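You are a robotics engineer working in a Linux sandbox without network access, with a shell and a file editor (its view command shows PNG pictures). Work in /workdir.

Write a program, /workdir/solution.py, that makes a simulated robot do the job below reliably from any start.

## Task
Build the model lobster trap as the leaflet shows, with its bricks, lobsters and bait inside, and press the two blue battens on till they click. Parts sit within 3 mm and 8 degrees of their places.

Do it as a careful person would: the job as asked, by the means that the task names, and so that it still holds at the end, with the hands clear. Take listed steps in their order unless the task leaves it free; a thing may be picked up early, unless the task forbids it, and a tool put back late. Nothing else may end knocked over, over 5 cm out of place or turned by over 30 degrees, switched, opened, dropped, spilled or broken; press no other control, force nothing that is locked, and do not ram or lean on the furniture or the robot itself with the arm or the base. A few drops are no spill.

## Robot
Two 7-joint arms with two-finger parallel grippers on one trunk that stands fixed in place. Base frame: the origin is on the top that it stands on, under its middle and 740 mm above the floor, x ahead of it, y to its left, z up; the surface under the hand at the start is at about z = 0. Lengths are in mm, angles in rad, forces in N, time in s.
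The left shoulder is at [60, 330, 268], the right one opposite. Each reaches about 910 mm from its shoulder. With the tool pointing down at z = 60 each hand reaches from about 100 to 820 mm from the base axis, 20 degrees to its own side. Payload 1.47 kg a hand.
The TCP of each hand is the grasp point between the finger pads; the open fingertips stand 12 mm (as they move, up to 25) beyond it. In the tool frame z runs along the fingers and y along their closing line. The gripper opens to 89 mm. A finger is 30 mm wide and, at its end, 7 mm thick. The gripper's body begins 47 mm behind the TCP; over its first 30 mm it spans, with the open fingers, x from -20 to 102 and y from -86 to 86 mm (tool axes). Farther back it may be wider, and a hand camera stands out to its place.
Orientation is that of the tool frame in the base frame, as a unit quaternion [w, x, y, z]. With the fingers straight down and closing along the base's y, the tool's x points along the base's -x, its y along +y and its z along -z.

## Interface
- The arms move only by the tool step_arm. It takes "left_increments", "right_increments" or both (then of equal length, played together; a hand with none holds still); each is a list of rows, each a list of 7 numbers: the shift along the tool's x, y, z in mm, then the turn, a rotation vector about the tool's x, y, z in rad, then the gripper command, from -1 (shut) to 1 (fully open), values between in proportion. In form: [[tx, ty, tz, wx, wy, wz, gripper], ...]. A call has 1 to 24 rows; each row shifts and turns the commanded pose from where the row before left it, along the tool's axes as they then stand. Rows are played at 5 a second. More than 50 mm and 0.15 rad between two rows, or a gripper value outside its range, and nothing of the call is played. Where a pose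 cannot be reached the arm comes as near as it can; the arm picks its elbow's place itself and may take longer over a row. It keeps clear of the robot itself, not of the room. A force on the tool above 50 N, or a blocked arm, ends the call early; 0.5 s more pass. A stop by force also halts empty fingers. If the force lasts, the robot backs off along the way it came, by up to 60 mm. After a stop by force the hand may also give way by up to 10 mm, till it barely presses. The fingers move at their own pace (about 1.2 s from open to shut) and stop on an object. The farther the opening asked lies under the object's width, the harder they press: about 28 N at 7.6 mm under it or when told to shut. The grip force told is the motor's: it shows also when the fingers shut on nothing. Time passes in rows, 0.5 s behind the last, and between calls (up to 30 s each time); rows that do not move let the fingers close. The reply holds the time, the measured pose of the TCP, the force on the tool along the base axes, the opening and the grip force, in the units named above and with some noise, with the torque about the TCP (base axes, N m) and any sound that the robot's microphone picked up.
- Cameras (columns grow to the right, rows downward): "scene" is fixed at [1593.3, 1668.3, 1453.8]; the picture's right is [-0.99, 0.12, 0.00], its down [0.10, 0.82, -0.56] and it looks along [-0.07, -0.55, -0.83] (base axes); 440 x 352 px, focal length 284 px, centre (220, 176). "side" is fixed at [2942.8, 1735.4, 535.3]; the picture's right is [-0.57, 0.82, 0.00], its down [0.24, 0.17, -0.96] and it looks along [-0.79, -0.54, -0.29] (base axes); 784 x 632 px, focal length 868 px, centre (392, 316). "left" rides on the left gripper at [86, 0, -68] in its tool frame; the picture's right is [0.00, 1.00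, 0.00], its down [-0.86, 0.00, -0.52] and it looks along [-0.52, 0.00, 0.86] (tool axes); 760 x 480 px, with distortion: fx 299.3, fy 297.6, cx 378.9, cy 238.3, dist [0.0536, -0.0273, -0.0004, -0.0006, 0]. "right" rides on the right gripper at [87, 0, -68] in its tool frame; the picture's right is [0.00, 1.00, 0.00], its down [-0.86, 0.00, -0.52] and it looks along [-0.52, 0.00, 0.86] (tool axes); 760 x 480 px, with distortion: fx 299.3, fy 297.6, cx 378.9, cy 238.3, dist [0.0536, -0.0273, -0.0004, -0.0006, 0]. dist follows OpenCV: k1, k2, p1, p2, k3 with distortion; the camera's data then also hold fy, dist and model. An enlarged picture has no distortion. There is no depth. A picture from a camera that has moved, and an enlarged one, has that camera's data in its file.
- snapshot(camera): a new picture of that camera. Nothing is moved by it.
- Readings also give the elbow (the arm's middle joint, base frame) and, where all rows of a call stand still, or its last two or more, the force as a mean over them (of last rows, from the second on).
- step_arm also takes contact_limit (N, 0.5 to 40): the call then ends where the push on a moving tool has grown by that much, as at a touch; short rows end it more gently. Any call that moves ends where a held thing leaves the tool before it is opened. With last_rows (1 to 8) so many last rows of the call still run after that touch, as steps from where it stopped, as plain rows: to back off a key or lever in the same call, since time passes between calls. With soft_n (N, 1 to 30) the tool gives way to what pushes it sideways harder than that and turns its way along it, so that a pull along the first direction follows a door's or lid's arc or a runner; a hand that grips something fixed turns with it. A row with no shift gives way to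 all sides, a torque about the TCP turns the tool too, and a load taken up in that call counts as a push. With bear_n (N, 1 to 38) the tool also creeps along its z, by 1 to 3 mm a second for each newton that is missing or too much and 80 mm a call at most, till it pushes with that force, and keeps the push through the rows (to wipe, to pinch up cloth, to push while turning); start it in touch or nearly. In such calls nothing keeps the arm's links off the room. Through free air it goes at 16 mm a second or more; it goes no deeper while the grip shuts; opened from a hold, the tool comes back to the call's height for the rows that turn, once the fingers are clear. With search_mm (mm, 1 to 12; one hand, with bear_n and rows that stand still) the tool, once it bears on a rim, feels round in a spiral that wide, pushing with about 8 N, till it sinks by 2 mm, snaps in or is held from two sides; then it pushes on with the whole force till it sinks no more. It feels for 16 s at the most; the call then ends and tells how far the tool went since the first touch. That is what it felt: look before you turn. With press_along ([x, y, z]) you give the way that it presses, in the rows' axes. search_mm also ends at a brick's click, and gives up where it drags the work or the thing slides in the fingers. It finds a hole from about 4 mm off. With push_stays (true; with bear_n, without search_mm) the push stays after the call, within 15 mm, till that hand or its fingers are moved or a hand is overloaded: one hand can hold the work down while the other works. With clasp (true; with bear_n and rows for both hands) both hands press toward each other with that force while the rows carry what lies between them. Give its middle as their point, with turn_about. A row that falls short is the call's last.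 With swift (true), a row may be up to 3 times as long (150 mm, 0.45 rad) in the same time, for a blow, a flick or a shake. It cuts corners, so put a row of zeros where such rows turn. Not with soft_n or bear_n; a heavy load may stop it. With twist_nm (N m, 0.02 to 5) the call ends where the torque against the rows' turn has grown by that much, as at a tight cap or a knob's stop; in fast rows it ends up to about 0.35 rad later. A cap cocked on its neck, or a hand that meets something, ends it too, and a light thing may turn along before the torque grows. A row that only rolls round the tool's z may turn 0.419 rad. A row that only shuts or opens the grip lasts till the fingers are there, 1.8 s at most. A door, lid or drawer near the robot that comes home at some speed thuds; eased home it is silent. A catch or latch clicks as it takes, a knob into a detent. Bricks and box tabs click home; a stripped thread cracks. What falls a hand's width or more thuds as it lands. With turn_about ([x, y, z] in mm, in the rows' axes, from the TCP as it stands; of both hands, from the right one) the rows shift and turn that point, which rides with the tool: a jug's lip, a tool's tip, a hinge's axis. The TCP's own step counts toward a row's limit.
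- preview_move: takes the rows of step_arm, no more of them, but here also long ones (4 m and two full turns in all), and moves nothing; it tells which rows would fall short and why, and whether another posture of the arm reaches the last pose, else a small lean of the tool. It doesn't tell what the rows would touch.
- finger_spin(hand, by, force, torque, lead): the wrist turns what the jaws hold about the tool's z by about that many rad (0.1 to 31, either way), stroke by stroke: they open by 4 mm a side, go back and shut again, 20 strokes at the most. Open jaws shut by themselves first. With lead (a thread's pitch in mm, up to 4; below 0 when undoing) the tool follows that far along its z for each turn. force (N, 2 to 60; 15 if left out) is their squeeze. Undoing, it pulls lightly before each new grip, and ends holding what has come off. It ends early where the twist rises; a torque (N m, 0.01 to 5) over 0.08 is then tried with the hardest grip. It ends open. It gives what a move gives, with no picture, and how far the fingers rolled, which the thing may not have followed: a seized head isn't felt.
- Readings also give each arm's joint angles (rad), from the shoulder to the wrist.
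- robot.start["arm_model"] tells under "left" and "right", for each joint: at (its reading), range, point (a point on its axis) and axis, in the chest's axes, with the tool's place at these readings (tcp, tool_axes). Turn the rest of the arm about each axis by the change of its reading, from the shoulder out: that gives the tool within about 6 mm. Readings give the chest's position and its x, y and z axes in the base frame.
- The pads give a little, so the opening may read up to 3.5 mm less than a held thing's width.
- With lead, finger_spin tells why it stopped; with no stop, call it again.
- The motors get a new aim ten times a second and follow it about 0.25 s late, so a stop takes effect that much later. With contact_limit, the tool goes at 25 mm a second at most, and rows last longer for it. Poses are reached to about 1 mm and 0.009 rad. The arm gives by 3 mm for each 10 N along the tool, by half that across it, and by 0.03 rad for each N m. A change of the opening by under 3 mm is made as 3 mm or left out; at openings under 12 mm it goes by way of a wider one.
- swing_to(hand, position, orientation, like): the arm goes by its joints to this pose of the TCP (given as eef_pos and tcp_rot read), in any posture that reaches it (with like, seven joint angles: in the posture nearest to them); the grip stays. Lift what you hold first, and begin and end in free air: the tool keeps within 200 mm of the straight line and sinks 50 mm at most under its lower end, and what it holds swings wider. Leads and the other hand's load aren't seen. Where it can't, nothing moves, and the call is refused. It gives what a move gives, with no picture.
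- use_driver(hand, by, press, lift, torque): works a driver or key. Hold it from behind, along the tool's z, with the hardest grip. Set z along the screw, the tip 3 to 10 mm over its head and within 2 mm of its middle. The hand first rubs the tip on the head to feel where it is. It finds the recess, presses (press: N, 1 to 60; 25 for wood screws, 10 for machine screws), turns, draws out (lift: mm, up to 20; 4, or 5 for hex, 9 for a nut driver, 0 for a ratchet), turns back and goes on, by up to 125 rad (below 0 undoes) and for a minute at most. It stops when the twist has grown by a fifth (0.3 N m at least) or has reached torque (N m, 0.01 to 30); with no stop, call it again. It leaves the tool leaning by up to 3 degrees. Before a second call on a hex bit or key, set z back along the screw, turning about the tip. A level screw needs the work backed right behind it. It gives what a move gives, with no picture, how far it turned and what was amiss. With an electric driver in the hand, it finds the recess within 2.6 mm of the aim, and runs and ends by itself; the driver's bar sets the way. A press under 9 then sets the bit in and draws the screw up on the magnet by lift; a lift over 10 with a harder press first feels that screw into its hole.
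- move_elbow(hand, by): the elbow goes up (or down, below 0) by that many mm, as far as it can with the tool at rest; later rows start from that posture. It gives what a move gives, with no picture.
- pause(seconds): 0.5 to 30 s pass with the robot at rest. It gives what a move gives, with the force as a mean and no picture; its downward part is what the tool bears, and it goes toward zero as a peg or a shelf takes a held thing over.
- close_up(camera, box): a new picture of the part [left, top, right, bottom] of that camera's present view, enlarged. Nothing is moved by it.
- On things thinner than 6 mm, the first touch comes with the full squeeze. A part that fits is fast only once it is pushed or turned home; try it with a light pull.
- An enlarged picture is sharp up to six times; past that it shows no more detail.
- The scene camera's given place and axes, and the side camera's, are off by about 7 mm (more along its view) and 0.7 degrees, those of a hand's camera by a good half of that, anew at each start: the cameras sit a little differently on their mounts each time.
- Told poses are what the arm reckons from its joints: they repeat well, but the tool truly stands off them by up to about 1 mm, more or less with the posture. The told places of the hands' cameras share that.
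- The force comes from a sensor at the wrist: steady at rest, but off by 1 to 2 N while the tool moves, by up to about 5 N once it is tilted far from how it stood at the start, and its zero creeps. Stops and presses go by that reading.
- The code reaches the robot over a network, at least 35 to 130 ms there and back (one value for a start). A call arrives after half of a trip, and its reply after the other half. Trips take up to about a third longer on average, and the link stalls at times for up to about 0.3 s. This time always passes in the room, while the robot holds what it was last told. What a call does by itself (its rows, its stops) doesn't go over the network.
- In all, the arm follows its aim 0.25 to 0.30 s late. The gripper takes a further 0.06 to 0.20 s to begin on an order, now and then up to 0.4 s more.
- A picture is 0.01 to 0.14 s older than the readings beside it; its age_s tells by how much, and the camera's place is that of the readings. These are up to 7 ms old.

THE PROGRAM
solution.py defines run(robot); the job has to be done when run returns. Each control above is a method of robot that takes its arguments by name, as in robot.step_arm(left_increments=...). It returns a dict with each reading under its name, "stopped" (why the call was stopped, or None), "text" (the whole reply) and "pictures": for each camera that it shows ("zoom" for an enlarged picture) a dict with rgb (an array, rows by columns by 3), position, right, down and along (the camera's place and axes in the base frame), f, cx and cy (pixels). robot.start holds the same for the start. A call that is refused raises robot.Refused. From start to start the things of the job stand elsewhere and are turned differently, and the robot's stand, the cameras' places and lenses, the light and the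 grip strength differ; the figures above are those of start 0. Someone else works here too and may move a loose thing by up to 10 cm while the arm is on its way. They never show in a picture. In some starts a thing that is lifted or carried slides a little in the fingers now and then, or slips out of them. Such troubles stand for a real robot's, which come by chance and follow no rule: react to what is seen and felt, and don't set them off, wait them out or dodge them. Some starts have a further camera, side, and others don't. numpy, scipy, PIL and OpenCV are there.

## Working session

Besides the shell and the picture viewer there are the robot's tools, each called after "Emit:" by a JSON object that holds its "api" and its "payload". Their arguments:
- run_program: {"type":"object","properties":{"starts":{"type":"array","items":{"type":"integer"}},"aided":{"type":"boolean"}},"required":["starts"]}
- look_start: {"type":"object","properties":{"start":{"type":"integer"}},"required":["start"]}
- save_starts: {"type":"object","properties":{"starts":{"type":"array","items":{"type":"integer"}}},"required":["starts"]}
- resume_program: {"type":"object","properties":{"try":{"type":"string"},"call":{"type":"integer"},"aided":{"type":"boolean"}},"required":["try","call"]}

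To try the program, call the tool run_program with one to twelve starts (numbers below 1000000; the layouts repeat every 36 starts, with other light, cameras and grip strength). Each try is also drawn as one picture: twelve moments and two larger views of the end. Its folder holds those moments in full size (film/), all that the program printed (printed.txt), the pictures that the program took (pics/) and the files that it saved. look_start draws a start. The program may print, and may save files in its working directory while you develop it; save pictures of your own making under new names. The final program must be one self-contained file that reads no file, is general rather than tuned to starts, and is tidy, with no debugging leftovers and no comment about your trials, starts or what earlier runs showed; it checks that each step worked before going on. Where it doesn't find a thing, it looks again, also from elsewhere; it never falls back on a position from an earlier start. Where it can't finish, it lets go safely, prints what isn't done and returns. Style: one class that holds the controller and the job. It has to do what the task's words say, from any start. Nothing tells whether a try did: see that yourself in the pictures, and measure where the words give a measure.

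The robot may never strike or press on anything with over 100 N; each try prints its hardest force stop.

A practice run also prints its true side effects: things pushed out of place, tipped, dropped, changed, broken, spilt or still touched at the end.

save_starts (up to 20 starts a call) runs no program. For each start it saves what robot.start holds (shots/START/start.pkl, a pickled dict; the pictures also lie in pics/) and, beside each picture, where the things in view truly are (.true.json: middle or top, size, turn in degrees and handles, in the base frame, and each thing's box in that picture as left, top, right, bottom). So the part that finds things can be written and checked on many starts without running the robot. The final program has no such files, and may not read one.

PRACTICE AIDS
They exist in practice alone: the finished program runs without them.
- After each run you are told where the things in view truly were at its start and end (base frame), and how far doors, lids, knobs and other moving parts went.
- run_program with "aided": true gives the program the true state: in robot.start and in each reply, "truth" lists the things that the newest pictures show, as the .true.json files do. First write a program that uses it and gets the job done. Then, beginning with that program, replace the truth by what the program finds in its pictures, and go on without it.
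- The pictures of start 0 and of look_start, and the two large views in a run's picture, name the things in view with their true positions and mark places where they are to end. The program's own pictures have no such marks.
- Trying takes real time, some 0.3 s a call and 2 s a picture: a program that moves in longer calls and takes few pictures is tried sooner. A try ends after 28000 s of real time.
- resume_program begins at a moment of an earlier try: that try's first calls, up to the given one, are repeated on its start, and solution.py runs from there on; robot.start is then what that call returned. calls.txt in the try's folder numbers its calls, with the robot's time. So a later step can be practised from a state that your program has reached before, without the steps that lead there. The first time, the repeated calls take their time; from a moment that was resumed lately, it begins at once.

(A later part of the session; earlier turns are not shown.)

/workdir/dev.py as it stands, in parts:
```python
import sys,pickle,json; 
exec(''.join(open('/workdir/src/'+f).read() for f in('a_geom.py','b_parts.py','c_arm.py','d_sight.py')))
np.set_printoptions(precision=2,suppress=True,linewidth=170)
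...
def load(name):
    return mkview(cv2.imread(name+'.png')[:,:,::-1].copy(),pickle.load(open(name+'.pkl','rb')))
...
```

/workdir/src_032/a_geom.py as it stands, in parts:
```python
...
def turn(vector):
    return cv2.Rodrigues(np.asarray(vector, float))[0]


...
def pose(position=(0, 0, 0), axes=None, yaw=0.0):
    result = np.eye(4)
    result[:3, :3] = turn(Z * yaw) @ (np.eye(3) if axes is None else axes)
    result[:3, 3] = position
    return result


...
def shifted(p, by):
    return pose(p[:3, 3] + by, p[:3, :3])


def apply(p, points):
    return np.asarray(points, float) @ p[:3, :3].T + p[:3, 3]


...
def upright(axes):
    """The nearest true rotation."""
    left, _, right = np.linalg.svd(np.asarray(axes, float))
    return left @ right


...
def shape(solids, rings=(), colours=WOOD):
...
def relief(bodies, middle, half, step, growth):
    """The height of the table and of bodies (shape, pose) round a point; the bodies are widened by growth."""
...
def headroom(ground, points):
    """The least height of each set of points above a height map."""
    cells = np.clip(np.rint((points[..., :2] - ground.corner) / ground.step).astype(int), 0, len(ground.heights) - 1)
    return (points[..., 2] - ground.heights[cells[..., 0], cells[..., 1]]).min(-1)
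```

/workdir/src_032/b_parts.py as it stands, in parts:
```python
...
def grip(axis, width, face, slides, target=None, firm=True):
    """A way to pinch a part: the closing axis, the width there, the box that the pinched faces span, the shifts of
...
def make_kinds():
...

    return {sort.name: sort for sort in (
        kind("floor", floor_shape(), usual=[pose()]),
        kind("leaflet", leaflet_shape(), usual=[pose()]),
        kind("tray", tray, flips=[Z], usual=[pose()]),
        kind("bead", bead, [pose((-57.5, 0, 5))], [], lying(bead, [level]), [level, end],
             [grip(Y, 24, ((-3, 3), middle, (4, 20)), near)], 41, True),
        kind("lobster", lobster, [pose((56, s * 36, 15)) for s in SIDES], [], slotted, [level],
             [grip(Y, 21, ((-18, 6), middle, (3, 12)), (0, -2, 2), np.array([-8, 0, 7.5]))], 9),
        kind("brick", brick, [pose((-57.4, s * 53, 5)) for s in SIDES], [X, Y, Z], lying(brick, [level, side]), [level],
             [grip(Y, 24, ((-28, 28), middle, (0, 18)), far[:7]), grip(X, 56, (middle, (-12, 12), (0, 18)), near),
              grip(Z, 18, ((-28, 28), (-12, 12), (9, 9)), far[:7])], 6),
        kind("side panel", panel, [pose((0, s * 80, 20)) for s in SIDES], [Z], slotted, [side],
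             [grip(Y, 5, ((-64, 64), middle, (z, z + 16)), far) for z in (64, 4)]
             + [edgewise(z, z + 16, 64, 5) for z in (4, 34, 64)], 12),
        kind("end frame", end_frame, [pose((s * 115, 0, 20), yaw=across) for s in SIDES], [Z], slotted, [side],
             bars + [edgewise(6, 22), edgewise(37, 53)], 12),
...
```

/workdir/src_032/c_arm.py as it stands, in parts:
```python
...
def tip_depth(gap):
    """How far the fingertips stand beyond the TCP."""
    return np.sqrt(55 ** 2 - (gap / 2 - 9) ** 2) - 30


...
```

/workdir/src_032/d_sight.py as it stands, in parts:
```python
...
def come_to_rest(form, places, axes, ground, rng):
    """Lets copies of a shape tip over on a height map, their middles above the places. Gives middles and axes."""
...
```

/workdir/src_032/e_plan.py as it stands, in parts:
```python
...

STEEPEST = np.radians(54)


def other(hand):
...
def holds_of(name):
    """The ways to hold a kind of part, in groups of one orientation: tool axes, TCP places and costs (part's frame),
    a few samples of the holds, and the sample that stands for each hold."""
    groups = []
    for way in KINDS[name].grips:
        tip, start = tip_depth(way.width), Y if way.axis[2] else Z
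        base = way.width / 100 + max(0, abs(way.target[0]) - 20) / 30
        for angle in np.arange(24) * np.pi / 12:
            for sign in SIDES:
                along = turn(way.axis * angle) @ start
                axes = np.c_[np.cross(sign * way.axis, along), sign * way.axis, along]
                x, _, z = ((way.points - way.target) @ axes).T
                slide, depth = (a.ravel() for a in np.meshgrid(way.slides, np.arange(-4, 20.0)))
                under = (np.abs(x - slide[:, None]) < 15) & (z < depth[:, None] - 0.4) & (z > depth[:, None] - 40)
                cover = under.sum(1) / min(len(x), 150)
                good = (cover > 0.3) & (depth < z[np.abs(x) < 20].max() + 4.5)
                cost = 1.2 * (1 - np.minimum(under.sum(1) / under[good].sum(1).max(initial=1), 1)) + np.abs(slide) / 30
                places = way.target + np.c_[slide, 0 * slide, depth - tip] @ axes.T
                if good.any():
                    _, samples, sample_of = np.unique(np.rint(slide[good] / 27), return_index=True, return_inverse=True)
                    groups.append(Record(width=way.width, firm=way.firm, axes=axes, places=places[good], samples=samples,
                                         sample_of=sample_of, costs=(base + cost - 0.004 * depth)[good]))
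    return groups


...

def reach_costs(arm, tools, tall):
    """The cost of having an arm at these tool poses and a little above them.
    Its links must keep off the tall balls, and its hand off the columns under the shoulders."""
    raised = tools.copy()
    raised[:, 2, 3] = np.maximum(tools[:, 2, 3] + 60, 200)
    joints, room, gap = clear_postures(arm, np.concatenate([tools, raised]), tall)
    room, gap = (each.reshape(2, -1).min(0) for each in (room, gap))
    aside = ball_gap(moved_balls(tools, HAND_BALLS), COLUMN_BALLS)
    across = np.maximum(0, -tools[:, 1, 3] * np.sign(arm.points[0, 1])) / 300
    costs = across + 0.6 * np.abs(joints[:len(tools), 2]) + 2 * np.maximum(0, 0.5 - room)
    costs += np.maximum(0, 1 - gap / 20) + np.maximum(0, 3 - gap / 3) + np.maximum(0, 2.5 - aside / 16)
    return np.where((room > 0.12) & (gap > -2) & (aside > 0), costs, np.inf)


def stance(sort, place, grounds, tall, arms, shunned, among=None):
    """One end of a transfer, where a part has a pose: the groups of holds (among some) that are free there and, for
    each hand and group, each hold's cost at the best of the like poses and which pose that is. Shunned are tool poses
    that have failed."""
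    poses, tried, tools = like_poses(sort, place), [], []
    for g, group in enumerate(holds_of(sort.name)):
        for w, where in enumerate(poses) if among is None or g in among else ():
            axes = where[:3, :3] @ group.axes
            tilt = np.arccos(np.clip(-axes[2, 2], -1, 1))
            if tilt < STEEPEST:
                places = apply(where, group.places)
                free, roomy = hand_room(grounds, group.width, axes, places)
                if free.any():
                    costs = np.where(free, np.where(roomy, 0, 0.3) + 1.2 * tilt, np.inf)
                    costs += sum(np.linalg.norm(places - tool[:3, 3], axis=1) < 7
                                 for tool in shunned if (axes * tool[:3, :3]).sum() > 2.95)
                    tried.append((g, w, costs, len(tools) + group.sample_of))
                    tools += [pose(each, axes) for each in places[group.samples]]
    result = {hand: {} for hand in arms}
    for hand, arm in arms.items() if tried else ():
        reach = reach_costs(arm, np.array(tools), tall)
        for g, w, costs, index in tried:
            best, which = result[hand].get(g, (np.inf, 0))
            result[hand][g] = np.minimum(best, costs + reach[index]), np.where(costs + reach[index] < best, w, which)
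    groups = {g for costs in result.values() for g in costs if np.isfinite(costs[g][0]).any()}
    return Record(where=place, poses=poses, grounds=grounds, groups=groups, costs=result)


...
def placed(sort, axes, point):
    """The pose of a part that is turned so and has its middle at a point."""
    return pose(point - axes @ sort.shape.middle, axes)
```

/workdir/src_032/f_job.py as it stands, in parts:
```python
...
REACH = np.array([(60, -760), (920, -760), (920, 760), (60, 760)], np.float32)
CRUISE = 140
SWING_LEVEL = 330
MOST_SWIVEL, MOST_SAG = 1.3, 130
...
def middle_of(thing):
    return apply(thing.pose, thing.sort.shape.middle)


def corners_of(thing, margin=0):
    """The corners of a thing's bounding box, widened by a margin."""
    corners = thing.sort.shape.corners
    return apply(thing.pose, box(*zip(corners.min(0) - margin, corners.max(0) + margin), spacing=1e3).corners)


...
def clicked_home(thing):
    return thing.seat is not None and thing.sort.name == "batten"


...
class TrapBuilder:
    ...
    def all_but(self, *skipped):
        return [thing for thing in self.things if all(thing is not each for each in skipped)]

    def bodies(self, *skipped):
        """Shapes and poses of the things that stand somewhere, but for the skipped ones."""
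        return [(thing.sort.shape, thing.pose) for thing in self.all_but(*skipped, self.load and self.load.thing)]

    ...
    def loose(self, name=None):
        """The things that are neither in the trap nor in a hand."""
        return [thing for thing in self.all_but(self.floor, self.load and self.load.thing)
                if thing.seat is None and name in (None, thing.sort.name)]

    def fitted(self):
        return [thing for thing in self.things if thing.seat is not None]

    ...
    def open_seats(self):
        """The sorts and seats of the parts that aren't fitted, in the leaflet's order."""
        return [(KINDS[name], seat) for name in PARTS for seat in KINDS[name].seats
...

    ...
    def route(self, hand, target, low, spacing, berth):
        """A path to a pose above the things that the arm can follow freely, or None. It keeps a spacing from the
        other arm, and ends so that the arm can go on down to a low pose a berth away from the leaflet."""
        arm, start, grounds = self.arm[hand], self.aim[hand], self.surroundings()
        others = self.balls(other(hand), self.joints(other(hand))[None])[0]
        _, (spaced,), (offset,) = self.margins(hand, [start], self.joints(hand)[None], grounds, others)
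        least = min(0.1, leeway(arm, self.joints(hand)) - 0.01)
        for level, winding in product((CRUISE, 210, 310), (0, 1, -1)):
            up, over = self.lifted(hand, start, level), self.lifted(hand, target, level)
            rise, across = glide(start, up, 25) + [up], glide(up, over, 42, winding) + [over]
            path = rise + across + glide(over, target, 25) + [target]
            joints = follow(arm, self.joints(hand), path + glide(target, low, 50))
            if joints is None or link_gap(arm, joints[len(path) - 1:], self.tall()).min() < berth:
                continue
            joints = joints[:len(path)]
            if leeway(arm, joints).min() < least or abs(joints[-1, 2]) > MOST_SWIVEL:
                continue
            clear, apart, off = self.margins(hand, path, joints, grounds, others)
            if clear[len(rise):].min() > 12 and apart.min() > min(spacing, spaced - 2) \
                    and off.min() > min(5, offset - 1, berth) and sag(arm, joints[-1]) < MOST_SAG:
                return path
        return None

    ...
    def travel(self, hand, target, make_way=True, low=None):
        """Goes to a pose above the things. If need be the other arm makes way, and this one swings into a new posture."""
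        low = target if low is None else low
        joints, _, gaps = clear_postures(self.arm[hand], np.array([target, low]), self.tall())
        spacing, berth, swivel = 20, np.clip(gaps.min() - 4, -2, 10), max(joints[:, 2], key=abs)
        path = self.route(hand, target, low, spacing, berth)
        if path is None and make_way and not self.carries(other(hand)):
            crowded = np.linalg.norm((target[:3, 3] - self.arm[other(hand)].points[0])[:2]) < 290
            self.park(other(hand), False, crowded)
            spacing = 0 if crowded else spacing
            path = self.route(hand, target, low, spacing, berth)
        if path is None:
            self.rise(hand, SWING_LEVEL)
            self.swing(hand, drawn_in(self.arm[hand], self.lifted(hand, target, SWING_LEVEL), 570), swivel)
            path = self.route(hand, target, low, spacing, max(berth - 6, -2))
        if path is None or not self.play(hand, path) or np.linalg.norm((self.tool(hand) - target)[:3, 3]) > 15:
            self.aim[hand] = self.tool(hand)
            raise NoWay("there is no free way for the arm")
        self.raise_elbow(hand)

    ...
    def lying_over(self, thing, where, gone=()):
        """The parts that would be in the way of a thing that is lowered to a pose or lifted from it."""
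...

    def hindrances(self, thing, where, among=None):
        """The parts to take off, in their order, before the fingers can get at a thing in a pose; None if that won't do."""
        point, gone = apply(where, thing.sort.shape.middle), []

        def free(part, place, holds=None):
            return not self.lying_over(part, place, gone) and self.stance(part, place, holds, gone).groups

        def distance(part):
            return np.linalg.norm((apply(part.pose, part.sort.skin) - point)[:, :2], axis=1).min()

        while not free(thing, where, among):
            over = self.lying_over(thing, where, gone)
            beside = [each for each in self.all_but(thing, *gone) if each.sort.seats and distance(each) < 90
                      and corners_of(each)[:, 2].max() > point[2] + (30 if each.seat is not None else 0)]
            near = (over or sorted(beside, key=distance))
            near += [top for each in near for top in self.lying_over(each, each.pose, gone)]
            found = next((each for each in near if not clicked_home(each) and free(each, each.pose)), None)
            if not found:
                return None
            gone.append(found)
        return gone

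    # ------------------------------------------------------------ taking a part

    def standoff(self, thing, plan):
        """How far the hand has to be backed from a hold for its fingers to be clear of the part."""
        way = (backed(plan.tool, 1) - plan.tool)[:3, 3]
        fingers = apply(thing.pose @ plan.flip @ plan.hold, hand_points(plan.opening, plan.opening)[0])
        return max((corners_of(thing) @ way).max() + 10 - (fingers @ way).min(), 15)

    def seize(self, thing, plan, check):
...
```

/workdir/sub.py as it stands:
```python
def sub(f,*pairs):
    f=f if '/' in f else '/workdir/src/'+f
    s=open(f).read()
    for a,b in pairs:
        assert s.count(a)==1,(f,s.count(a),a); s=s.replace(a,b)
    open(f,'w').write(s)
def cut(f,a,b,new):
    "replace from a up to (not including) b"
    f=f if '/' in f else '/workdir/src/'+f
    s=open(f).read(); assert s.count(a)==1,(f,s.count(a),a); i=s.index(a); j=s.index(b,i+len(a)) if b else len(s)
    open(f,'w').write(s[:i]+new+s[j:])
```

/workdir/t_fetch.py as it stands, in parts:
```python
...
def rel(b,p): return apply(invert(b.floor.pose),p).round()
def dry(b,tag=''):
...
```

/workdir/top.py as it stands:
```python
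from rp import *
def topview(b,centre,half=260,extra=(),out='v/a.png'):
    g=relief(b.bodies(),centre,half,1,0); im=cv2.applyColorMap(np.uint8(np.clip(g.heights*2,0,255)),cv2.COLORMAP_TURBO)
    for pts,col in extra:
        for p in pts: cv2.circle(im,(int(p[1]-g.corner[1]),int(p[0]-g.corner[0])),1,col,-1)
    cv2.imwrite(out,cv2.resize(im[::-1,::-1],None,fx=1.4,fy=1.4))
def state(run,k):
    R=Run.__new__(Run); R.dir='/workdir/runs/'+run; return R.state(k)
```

```bash
cd /workdir && python - <<'E'
from sub import *
sub('f_job.py',("np.clip(gaps.min() - 4, -2, 10)","np.clip(0.8 * gaps.min() - 3, -2, 20)"),("off.min() > min(5, offset - 1, berth)","off.min() > min(0.6 * berth, offset - 1, berth)"),("max(berth - 6, -2))","np.clip(berth - 6, -2, 4))"))
sub('e_plan.py',('''def reach_costs(arm, tools, tall):
    """The cost of having an arm at these tool poses and a little above them.''','''def reach_costs(arm, tools, tall, lift=60):
    """The cost of having an arm at these tool poses and lifted above them.'''),("tools[:, 2, 3] + 60, 200)","tools[:, 2, 3] + lift, 200)"),
("reach_costs(arm, np.array(tools), tall)","reach_costs(arm, np.array(tools), tall, max(CRUISE - apply(place, sort.shape.corners)[:, 2].min(), 60))"),
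("STEEPEST = np.radians(54)\n","STEEPEST = np.radians(54)\nCRUISE = 140\n"))
sub('f_job.py',("CRUISE = 140\n",""))
sub('b_parts.py',("(0, -2, 2), np.array([-8, 0, 7.5]))], 9)","""(0, -2, 2), np.array([-8, 0, 7.5])),
              grip(Y, 21, ((-8, 10), middle, (3, 12)), near, firm=False),
              grip(Y, 20, ((-38, -16), middle, (1, 8)), near, firm=False),
              grip(Y, 43, ((23, 35), middle, (2, 8)), near, firm=False)], 9)"""))
E
python t_fetch.py 033_start193 268 297; python t_fetch.py 033_start188 116; python t_fetch.py 033_start201 402; python rp.py 033_start193 144; cp v/a.png v/b.png;  python rp.py 033_start188 46; python - <<'E'
import cv2,numpy as np
a,b=cv2.imread('/workdir/v/a.png'),cv2.imread('/workdir/v/b.png'); cv2.imwrite('/workdir/v/a.png',np.vstack([b[:479],a[:479]]))
E
```

```text
116 | lobster | 1.1s | pick lobster@[  19. -263.   30.] left c3.17 w21 tilt45 close0 out | down [487. 377.   9.] z[0. 0. 1.]
402 | side panel | 6.8s | pick side panel@[334. 527.   5.] right c1.09 w16 tilt0 close0 out | over 2.34Traceback (most recent call last):
  File "/workdir/t_fetch.py", line 19, in <module>
    for k in ks: dry(R.state(k),k)
                     ~~~~~~~^^^
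  File "/workdir/rp.py", line 21, in state
    fs=sorted(glob.glob(s.dir+'/state*.pkl'),key=lambda f:int(f.split('state')[-1][:-4])); d=pickle.load(open(fs[0] if k is None else s.dir+'/state%d.pkl'%k,'rb'))
                                                                                                         ~~~~^^^^^^^^^^^^^^^^^^^^^^^^^^^^^^^^^^^^^^^^^^^^^^^^^^^^^
FileNotFoundError: [Errno 2] No such file or directory: '/workdir/runs/033_start193/state268.pkl'
```

View /workdir/v/a.png

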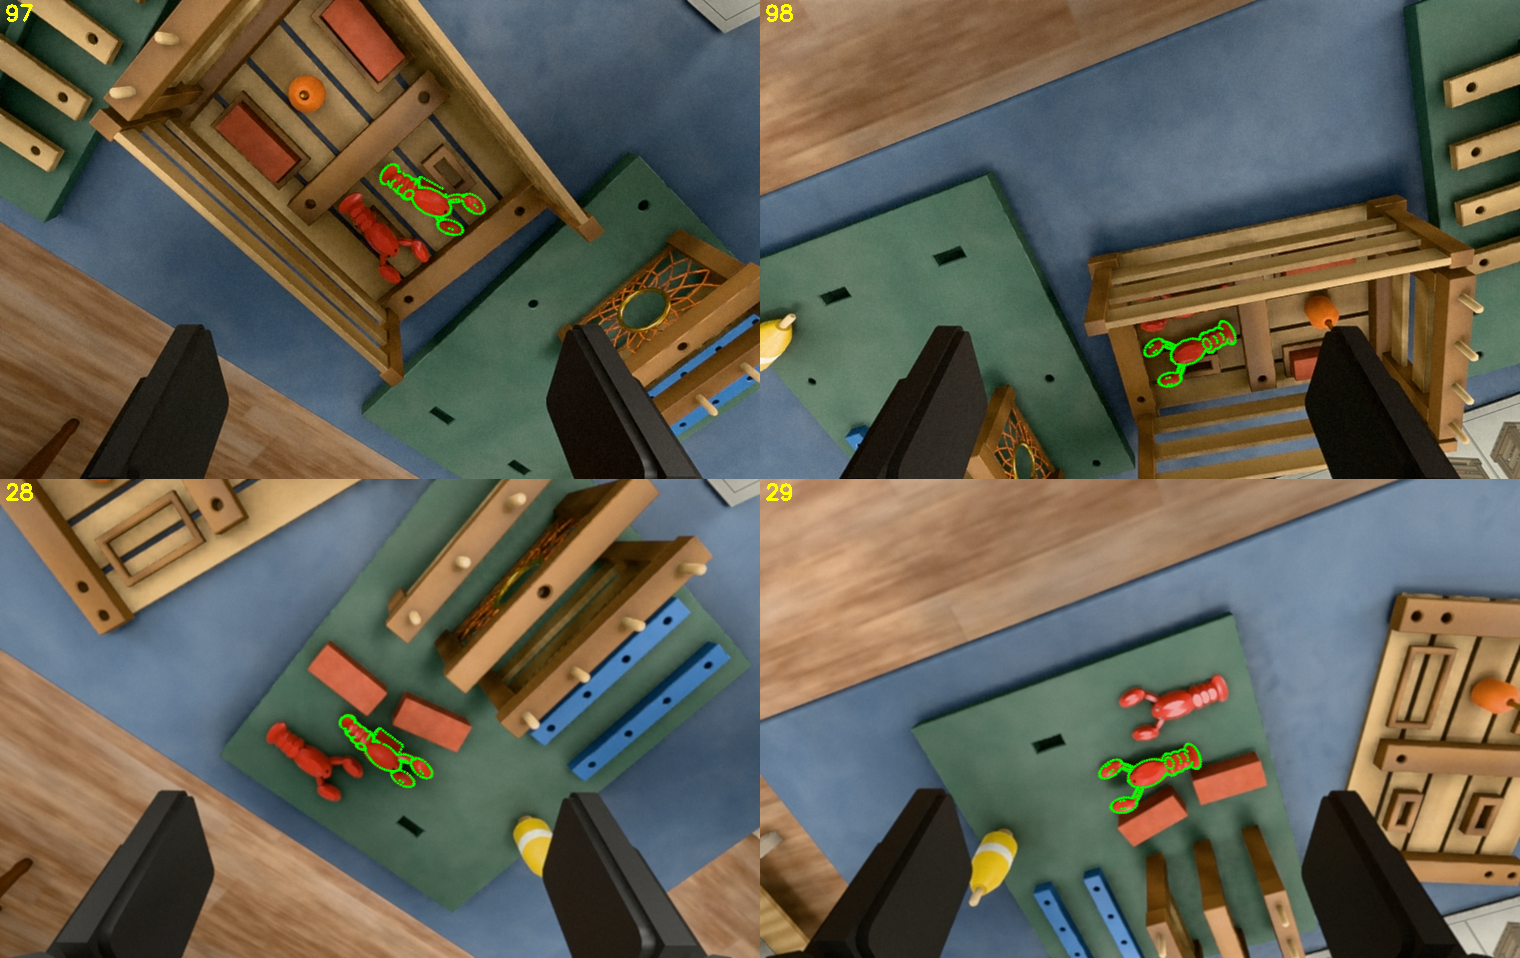

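```bash
cd /workdir && python - <<'E'
from sub import *
sub('b_parts.py',("""              grip(Y, 21, ((-8, 10), middle, (3, 12)), near, firm=False),
              grip(Y, 20, ((-38, -16), middle, (1, 8)), near, firm=False),
              grip(Y, 43, ((23, 35), middle, (2, 8)), near, firm=False)], 9)""","""              grip(Y, 43, ((23, 35), middle, (2, 8)), near, firm=False)]
             + [grip(turn(X * roll) @ Y, width, (length, middle, height), near, firm=False) for roll in (-0.5, 0, 0.5)
                for width, length, height in ((21, (-14, 8), (4, 11)), (20, (-38, -16), (1, 7)))], 9)"""))
sub('e_plan.py',("tip, start = tip_depth(way.width), Y if way.axis[2] else Z","tip, start = tip_depth(way.width), Z if way.axis[0] else np.cross(X, way.axis)"))
E
ls runs/033_start193 | grep state | tr '\n' ' '; python t_fetch.py 033_start193 297
cat > t55.py <<'E'
from top import *
import t_fetch
runs=['033_start%d'%n for n in (180,184,186,188,190,197,202,183)]
rng=np.random.default_rng(int(sys.argv[1])); 
for name in sys.argv[2:]:
    ok=n=0; bad=[]
    for run in runs:
        ks=sorted(int(f.split('state')[-1][:-4]) for f in glob.glob('runs/%s/state*.pkl'%run)); bs=[state(run,k) for k in ks]
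        b=[e for e in bs if e.open_seats()[0][0].name==name and e.loose(name)][-1]; sort,seat=b.open_seats()[0]; th=b.loose(name)[0]
        c=middle_of(b.floor); g=relief(b.bodies(th),c,420,3,1.5)
        P=apply(b.floor.pose,rng.uniform(-1,1,(8,3))*(150,130,0))[:,:2]
        A=np.float32(Rotation.from_quat(rng.normal(size=(8,4))).as_matrix())
        for _ in range(3): M,A=come_to_rest(sort.shape,P,A,g,rng)
        for m,a in zip(M,A):
            th.pose=placed(sort,upright(a),m); th.pose=shifted(th.pose,-Z*min(0,headroom(relief(b.bodies(th),c,420,2,0),apply(th.pose,sort.skin))))
            good=bool(b.stance(th,th.pose).groups); ok+=good; n+=1
            if not good: bad.append((run,b.fitted().__len__(),th.pose.copy(),t_fetch.rel(b,middle_of(th))))
    print(name,ok,n,[tuple(e[3].astype(int).tolist()) for e in bad],flush=True); pickle.dump(bad,open('/tmp/bad_%s.pkl'%name,'wb'))
E
(python t55.py 0 bead lobster brick "side panel" "end frame" > /tmp/a.txt 2>&1 & python t55.py 1 "net frame" lath buoy batten > /tmp/b.txt 2>&1; wait); cat /tmp/a.txt /tmp/b.txt | cut -c1-420
```

```text
state110.pkl state131.pkl state152.pkl state177.pkl state199.pkl state221.pkl state255.pkl state297.pkl state305.pkl state313.pkl state321.pkl state329.pkl state337.pkl state345.pkl state353.pkl state361.pkl state369.pkl state45.pkl state68.pkl state88.pkl 297 | lobster | 1.9s | pick lobster@[58. 13. 18.] left c0.81 w21 tilt1 close1 out[0. 0. 0.] | down [192. 553.   9.] z[0. 0. 1.]
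bead 58 64 [(-83, -16, 17), (-62, 24, 19), (142, -112, 30), (146, -88, 12), (87, 88, 17), (-144, 50, 13)]
lobster 58 64 [(126, 70, 32), (-42, -97, 18), (-78, 115, 18), (134, 66, 29), (-132, 71, 25), (146, 73, 13)]
brick 64 64 []
side panel 64 64 []
end frame 63 64 [(2, 97, 64)]
net frame 63 64 [(-14, -95, 47)]
lath 63 64 [(-26, -115, 9)]
buoy 61 64 [(-145, -1, 17), (-67, -113, 17), (63, -118, 15)]
batten 49 64 [(110, -99, 17), (-67, 103, 8), (-24, 125, 8), (-100, -4, 119), (-75, -93, 94), (46, -121, 33), (103, -129, 8), (-13, 129, 8), (-145, -124, 8), (-141, -9, 5), (-61, -110, 33), (-52, -112, 5), (-26, 100, 5), (141, 12, 8), (142, 21, 5)]
```

```bash
cd /workdir && python - <<'E'
from sub import *
cut('f_job.py','    def hindrances(','    # ------------------------------------------------------------ taking','''    def free(self, thing, where, among, gone):
        """Whether a thing in a pose could be gripped and lifted if some parts were gone."""
        return not self.lying_over(thing, where, gone) and bool(self.stance(thing, where, among, gone).groups)

    def hindrances(self, thing, where, among=None):
        """The parts to take off, in their order, before a thing in a pose is free; None if that won't do."""
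        point, gone = apply(where, thing.sort.shape.middle), []

        def distance(part):
            return np.linalg.norm((apply(part.pose, part.sort.skin) - point)[:, :2], axis=1).min()

        while not self.free(thing, where, among, gone):
            near = sorted((each for each in self.all_but(thing, *gone) if each.sort.seats and distance(each) < 90), key=distance)
            parts = self.lying_over(thing, where, gone) or [each for each in near if self.free(thing, where, among, gone + [each])]
            parts += [each for each in near if corners_of(each)[:, 2].max() > point[2] + 30]
            parts += [top for each in parts for top in self.lying_over(each, each.pose, gone)]
            part = next((each for each in parts if not clicked_home(each) and self.free(each, each.pose, None, gone)), None)
            if not part:
                return None
            gone.append(part)
        return gone

''')
E
cat > t56.py <<'E'
from top import *
import t_fetch
for name in sys.argv[1:]:
    for run,nf,where,rel in pickle.load(open('/tmp/bad_%s.pkl'%name,'rb')):
        ks=sorted(int(f.split('state')[-1][:-4]) for f in glob.glob('runs/%s/state*.pkl'%run)); bs=[state(run,k) for k in ks]
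        b=[e for e in bs if e.open_seats()[0][0].name==name and e.loose(name)][-1]; th=b.loose(name)[0]; th.pose=where; th.stray=True
        old=b.lay_down
        def ld(t,p): old(t,p); t.pose=p.goal; b.load=None
        b.lay_down=ld
        t_fetch.dry(b,'%s %s'%(run[-3:],rel))
E
(python t56.py bead lobster "end frame" "net frame" lath buoy > /tmp/a.txt 2>&1 & python t56.py batten > /tmp/b.txt 2>&1; wait); cat /tmp/a.txt /tmp/b.txt | sed 's/  */ /g; s/| down[^|]*//g; s/close. out\(\[[^]]*\]\)\?//g' | cut -c1-250
```

```text
186 [-83. -16. 17.] | bead | 2.1s | SETBACK the fingers can't get at the bead or its seat
188 [-62. 24. 19.] | bead | 2.1s | shove right [-39. 51. 41.] z[ 0. -0. -1.] by [-26. -30. 0.]
188 [ 142. -112. 30.] | bead | 3.2s | shove left [ 106. -117. 53.] z[ 0.04 0.52 -0.85] by [66. 22. 0.]
188 [146. -88. 12.] | bead | 3.5s | SETBACK the fingers can't get at the bead or its seat
197 [87. 88. 17.] | bead | 2.6s | shove left [116. 112. 39.] z[-0. -0. -1.] by [-31. -26. 0.]
197 [-144. 50. 13.] | bead | 2.1s | shove right [-137. 14. 35.] z[-0.01 -0.52 -0.85] by [ 5. 160. 0.]
184 [126. 70. 32.] | lobster | 4.7s | shove left [88. 94. 54.] z[-0. 0. -1.] by [ 34. -21. 0.]
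184 [-42. -97. 18.] | lobster | 5.4s | SETBACK the fingers can't get at the lobster or its seat
184 [-78. 115. 18.] | lobster | 4.0s | SETBACK the fingers can't get at the lobster or its seat
188 [134. 66. 29.] | lobster | 5.3s | shove right [143. 128. 52.] z[-0.14 -0.26 -0.96] by [ -8. -70. 0.]
197 [-132. 71. 25.] | lobster | 2.5s | SETBACK the fingers can't get at the lobster or its seat
183 [146. 73. 13.] | lobster | 2.3s | SETBACK the fingers can't get at the lobster or its seat
197 [ 2. 97. 64.] | end frame | 4.6s | shove left [ 85. 125. 78.] z[ 0. -0. -1.] by [-38. -13. 0.]
180 [-14. -95. 47.] | net frame | 12.9s | pick side panel@[ -0. -80. 54.] left c1.32 w5 tilt0  | pick net frame@[-14. -95. 47.] left c0.54 w16 tilt2  
197 [ -26. -115. 9.] | lath | 25.8s | pick lath@[ 0. -54. 106.] left c1.22 w18 tilt0  | pick side panel@[ 0. -80. 54.] left c2.16 w5 tilt0  | pick lath@[ -26. -115. 9.] right c1.96 w8 tilt15  
184 [-145. -1. 17.] | buoy | 11.3s | SETBACK the fingers can't get at the buoy or its seat
184 [ -67. -113. 17.] | buoy | 18.4s | pick lath@[ 0. -54. 106.] left c0.57 w18 tilt0  | pick side panel@[ -0. -80. 54.] left c1.62 w5 tilt0  | pick buoy@[ -67. -113. 17.] right c2.42 w30 tilt15  
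197 [ 63. -118. 15.] | buoy | 17.3s | pick lath@[ 0. -54. 106.] left c1.22 w18 tilt0  | pick side panel@[ -0. -80. 54.] left c2.16 w5 tilt0  | pick buoy@[ 63. -118. 15.] left c2.64 w30 tilt16  
180 [110. -99. 17.] | batten | 2.7s | shove left [ 26. -130. 39.] z[ 0.01 -0.52 -0.85] by [39. 11. 0.]
180 [-67. 103. 8.] | batten | 2.7s | shove left [ 20. 121. 30.] z[ 0.06 0.52 -0.85] by [-69. -8. 0.]
184 [-24. 125. 8.] | batten | 10.0s | shove left [ 41. 110. 28.] z[ 0.69 -0.19 -0.7 ] by [-66. 24. 0.]
184 [-100. -4. 119.] | batten | 11.8s | SETBACK the fingers can't get at the batten or its seat
186 [-75. -93. 94.] | batten | 1.1s | pick batten@[-115. 0. 118.] left c0.33 w16 tilt1 
186 [ 46. -121. 33.] | batten | 1.0s | pick batten@[-115. 0. 118.] left c0.33 w16 tilt1 
186 [ 103. -129. 8.] | batten | 1.0s | pick batten@[-115. 0. 118.] left c0.33 w16 tilt1 
188 [-13. 129. 8.] | batten | 13.9s | SETBACK the fingers can't get at the batten or its seat
190 [-145. -124. 8.] | batten | 4.5s | SETBACK the fingers can't get at the batten or its seat
197 [-141. -9. 5.] | batten | 7.4s | SETBACK the fingers can't get at the batten or its seat
197 [ -61. -110. 33.] | batten | 6.2s | shove left [ 28. -129. 56.] z[-0.11 -0.51 -0.85] by [-68. 15. 0.]
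197 [ -52. -112. 5.] | batten | 11.4s | SETBACK the fingers can't get at the batten or its seat
202 [-26. 100. 5.] | batten | 14.7s | SETBACK the fingers can't get at the batten or its seat
183 [141. 12. 8.] | batten | 6.0s | SETBACK the fingers can't get at the batten or its seat
183 [142. 21. 5.] | batten | 6.5s | SETBACK the fingers can't get at the batten or its seat
```

```bash
cd /workdir && ls && wc -l src/*.py && cat build.py && cat sm.sh st.sh lg.sh
```

```text
__pycache__
acc.py
aud.py
build.py
cols.pkl
colstat.py
cr.py
cs.py
cs2.py
dev.py
exp1.py
grid.py
lg.sh
meas_floor.py
meas_parts.py
measure.py
mont.py
old_geom.py
pics
refit.py
rp.py
runlist.txt
runs
shots
slips.py
sm.sh
solution.py
src
src_012
src_015
src_019
src_023
src_024
src_025
src_032
st.sh
start0
sub.py
t1.py
t10.py
t11.py
t12.py
t13.py
t14.py
t15.py
t16.py
t17.py
t18.py
t19.py
t2.py
t20.py
t21.py
t22.py
t23.py
t24.py
t25.py
t26.py
t27.py
t28.py
t29.py
t3.py
t30.py
t31.py
t32.py
t33.py
t34.py
t35.py
t36.py
t37.py
t38.py
t39.py
t39.sh
t4.py
t40.py
t41.py
t42.py
t43.py
t44.py
t5.py
t50.py
t51.py
t52.py
t53.py
t54.py
t55.py
t56.py
t6.py
t7.py
t8.py
t9.py
t_all.py
t_arm.py
t_col.py
t_col2.py
t_col3.py
t_fall.py
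t_fetch.py
t_plan.py
t_short.py
t_stock.py
t_survey.py
top.py
tr.py
truthsum.py
truthsum2.py
v
xlib.py
   189 src/a_geom.py
   147 src/b_parts.py
   201 src/c_arm.py
   602 src/d_sight.py
   201 src/e_plan.py
  1080 src/f_job.py
   128 src/z_dev.py
  2548 total
"build.py [final | until=NAME | state=PATH | drop=a,b]"
import sys,base64,re
a=dict(x.split('=') if '=' in x else (x,1) for x in sys.argv[1:])
s=''.join(open('/workdir/src/'+f+'.py').read() for f in 'a_geom b_parts c_arm d_sight e_plan f_job'.split())
if 'final' not in a:
    st={int(re.search(r'state(\d+)',f)[1]):base64.b64encode(open(f,'rb').read()).decode() for f in a['state'].split(',')} if 'state' in a else None
    s+='\nUNTIL=%r\nSTATE=%r\nCALL0=%d\nDROP=%r\nOFFSET=%s\nLIMIT=%s\n'%(a.get('until'),st,0,[x for x in a.get('drop','').split(',') if x],a.get('offset',0),a.get('limit',150 if st else 760))+open('/workdir/src/z_dev.py').read()
compile(s,'solution.py','exec'); open('/workdir/solution.py','w').write(s); print(len(s.splitlines()),'lines')
#!/bin/bash
# sm.sh RUNPREFIX : setbacks and oddities per start
for d in runs/$1_start*; do echo "== $d $(tail -1 $d/log.txt | cut -c1-60) done $(grep -c DONE $d/log.txt) retries $(grep -c 'lower.*True' $d/log.txt)"; grep "SETBACK\|Error\|hand_over\|set_down\|leant\|stopped in.*force on the tool was\|blocked\|HINDR\|shove\|LIMIT\|WAYOUT\|TO DROP" $d/log.txt | sed 's/  */ /g; s/^\([0-9]*\) [0-9]* [0-9]* [0-9]*/\1/; s/SETBACK the //; s/ out of the fingers//; s/set_down.*/down/' | cut -c1-${2:-150} | head -${3:-12} | tr '\n' ';'; echo; done
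#!/bin/bash
# st.sh RUN from to [width]: story without motions and fits
. /workdir/lg.sh; lg $1 $2 $3 ${4:-130} | grep -v "> step\|^[0-9]* #\|> swin\| swing \|release\|audit\|lay_down\|make_room\|shoving\|handover\|detour\|confirm"
lg () { awk -v a=$2 -v b=$3 '$1>=a && $1<=b' runs/$1/log.txt | sed 's/  */ /g; s/^\([0-9]*\) [0-9]* [0-9]* [0-9]*/\1/; s/ q3 .* L[-0-9]*//' | grep -v "> move\|inspect\|recover\|search\|fetch\|STATE\| watch \| park " | cut -c1-${4:-170}; }
```

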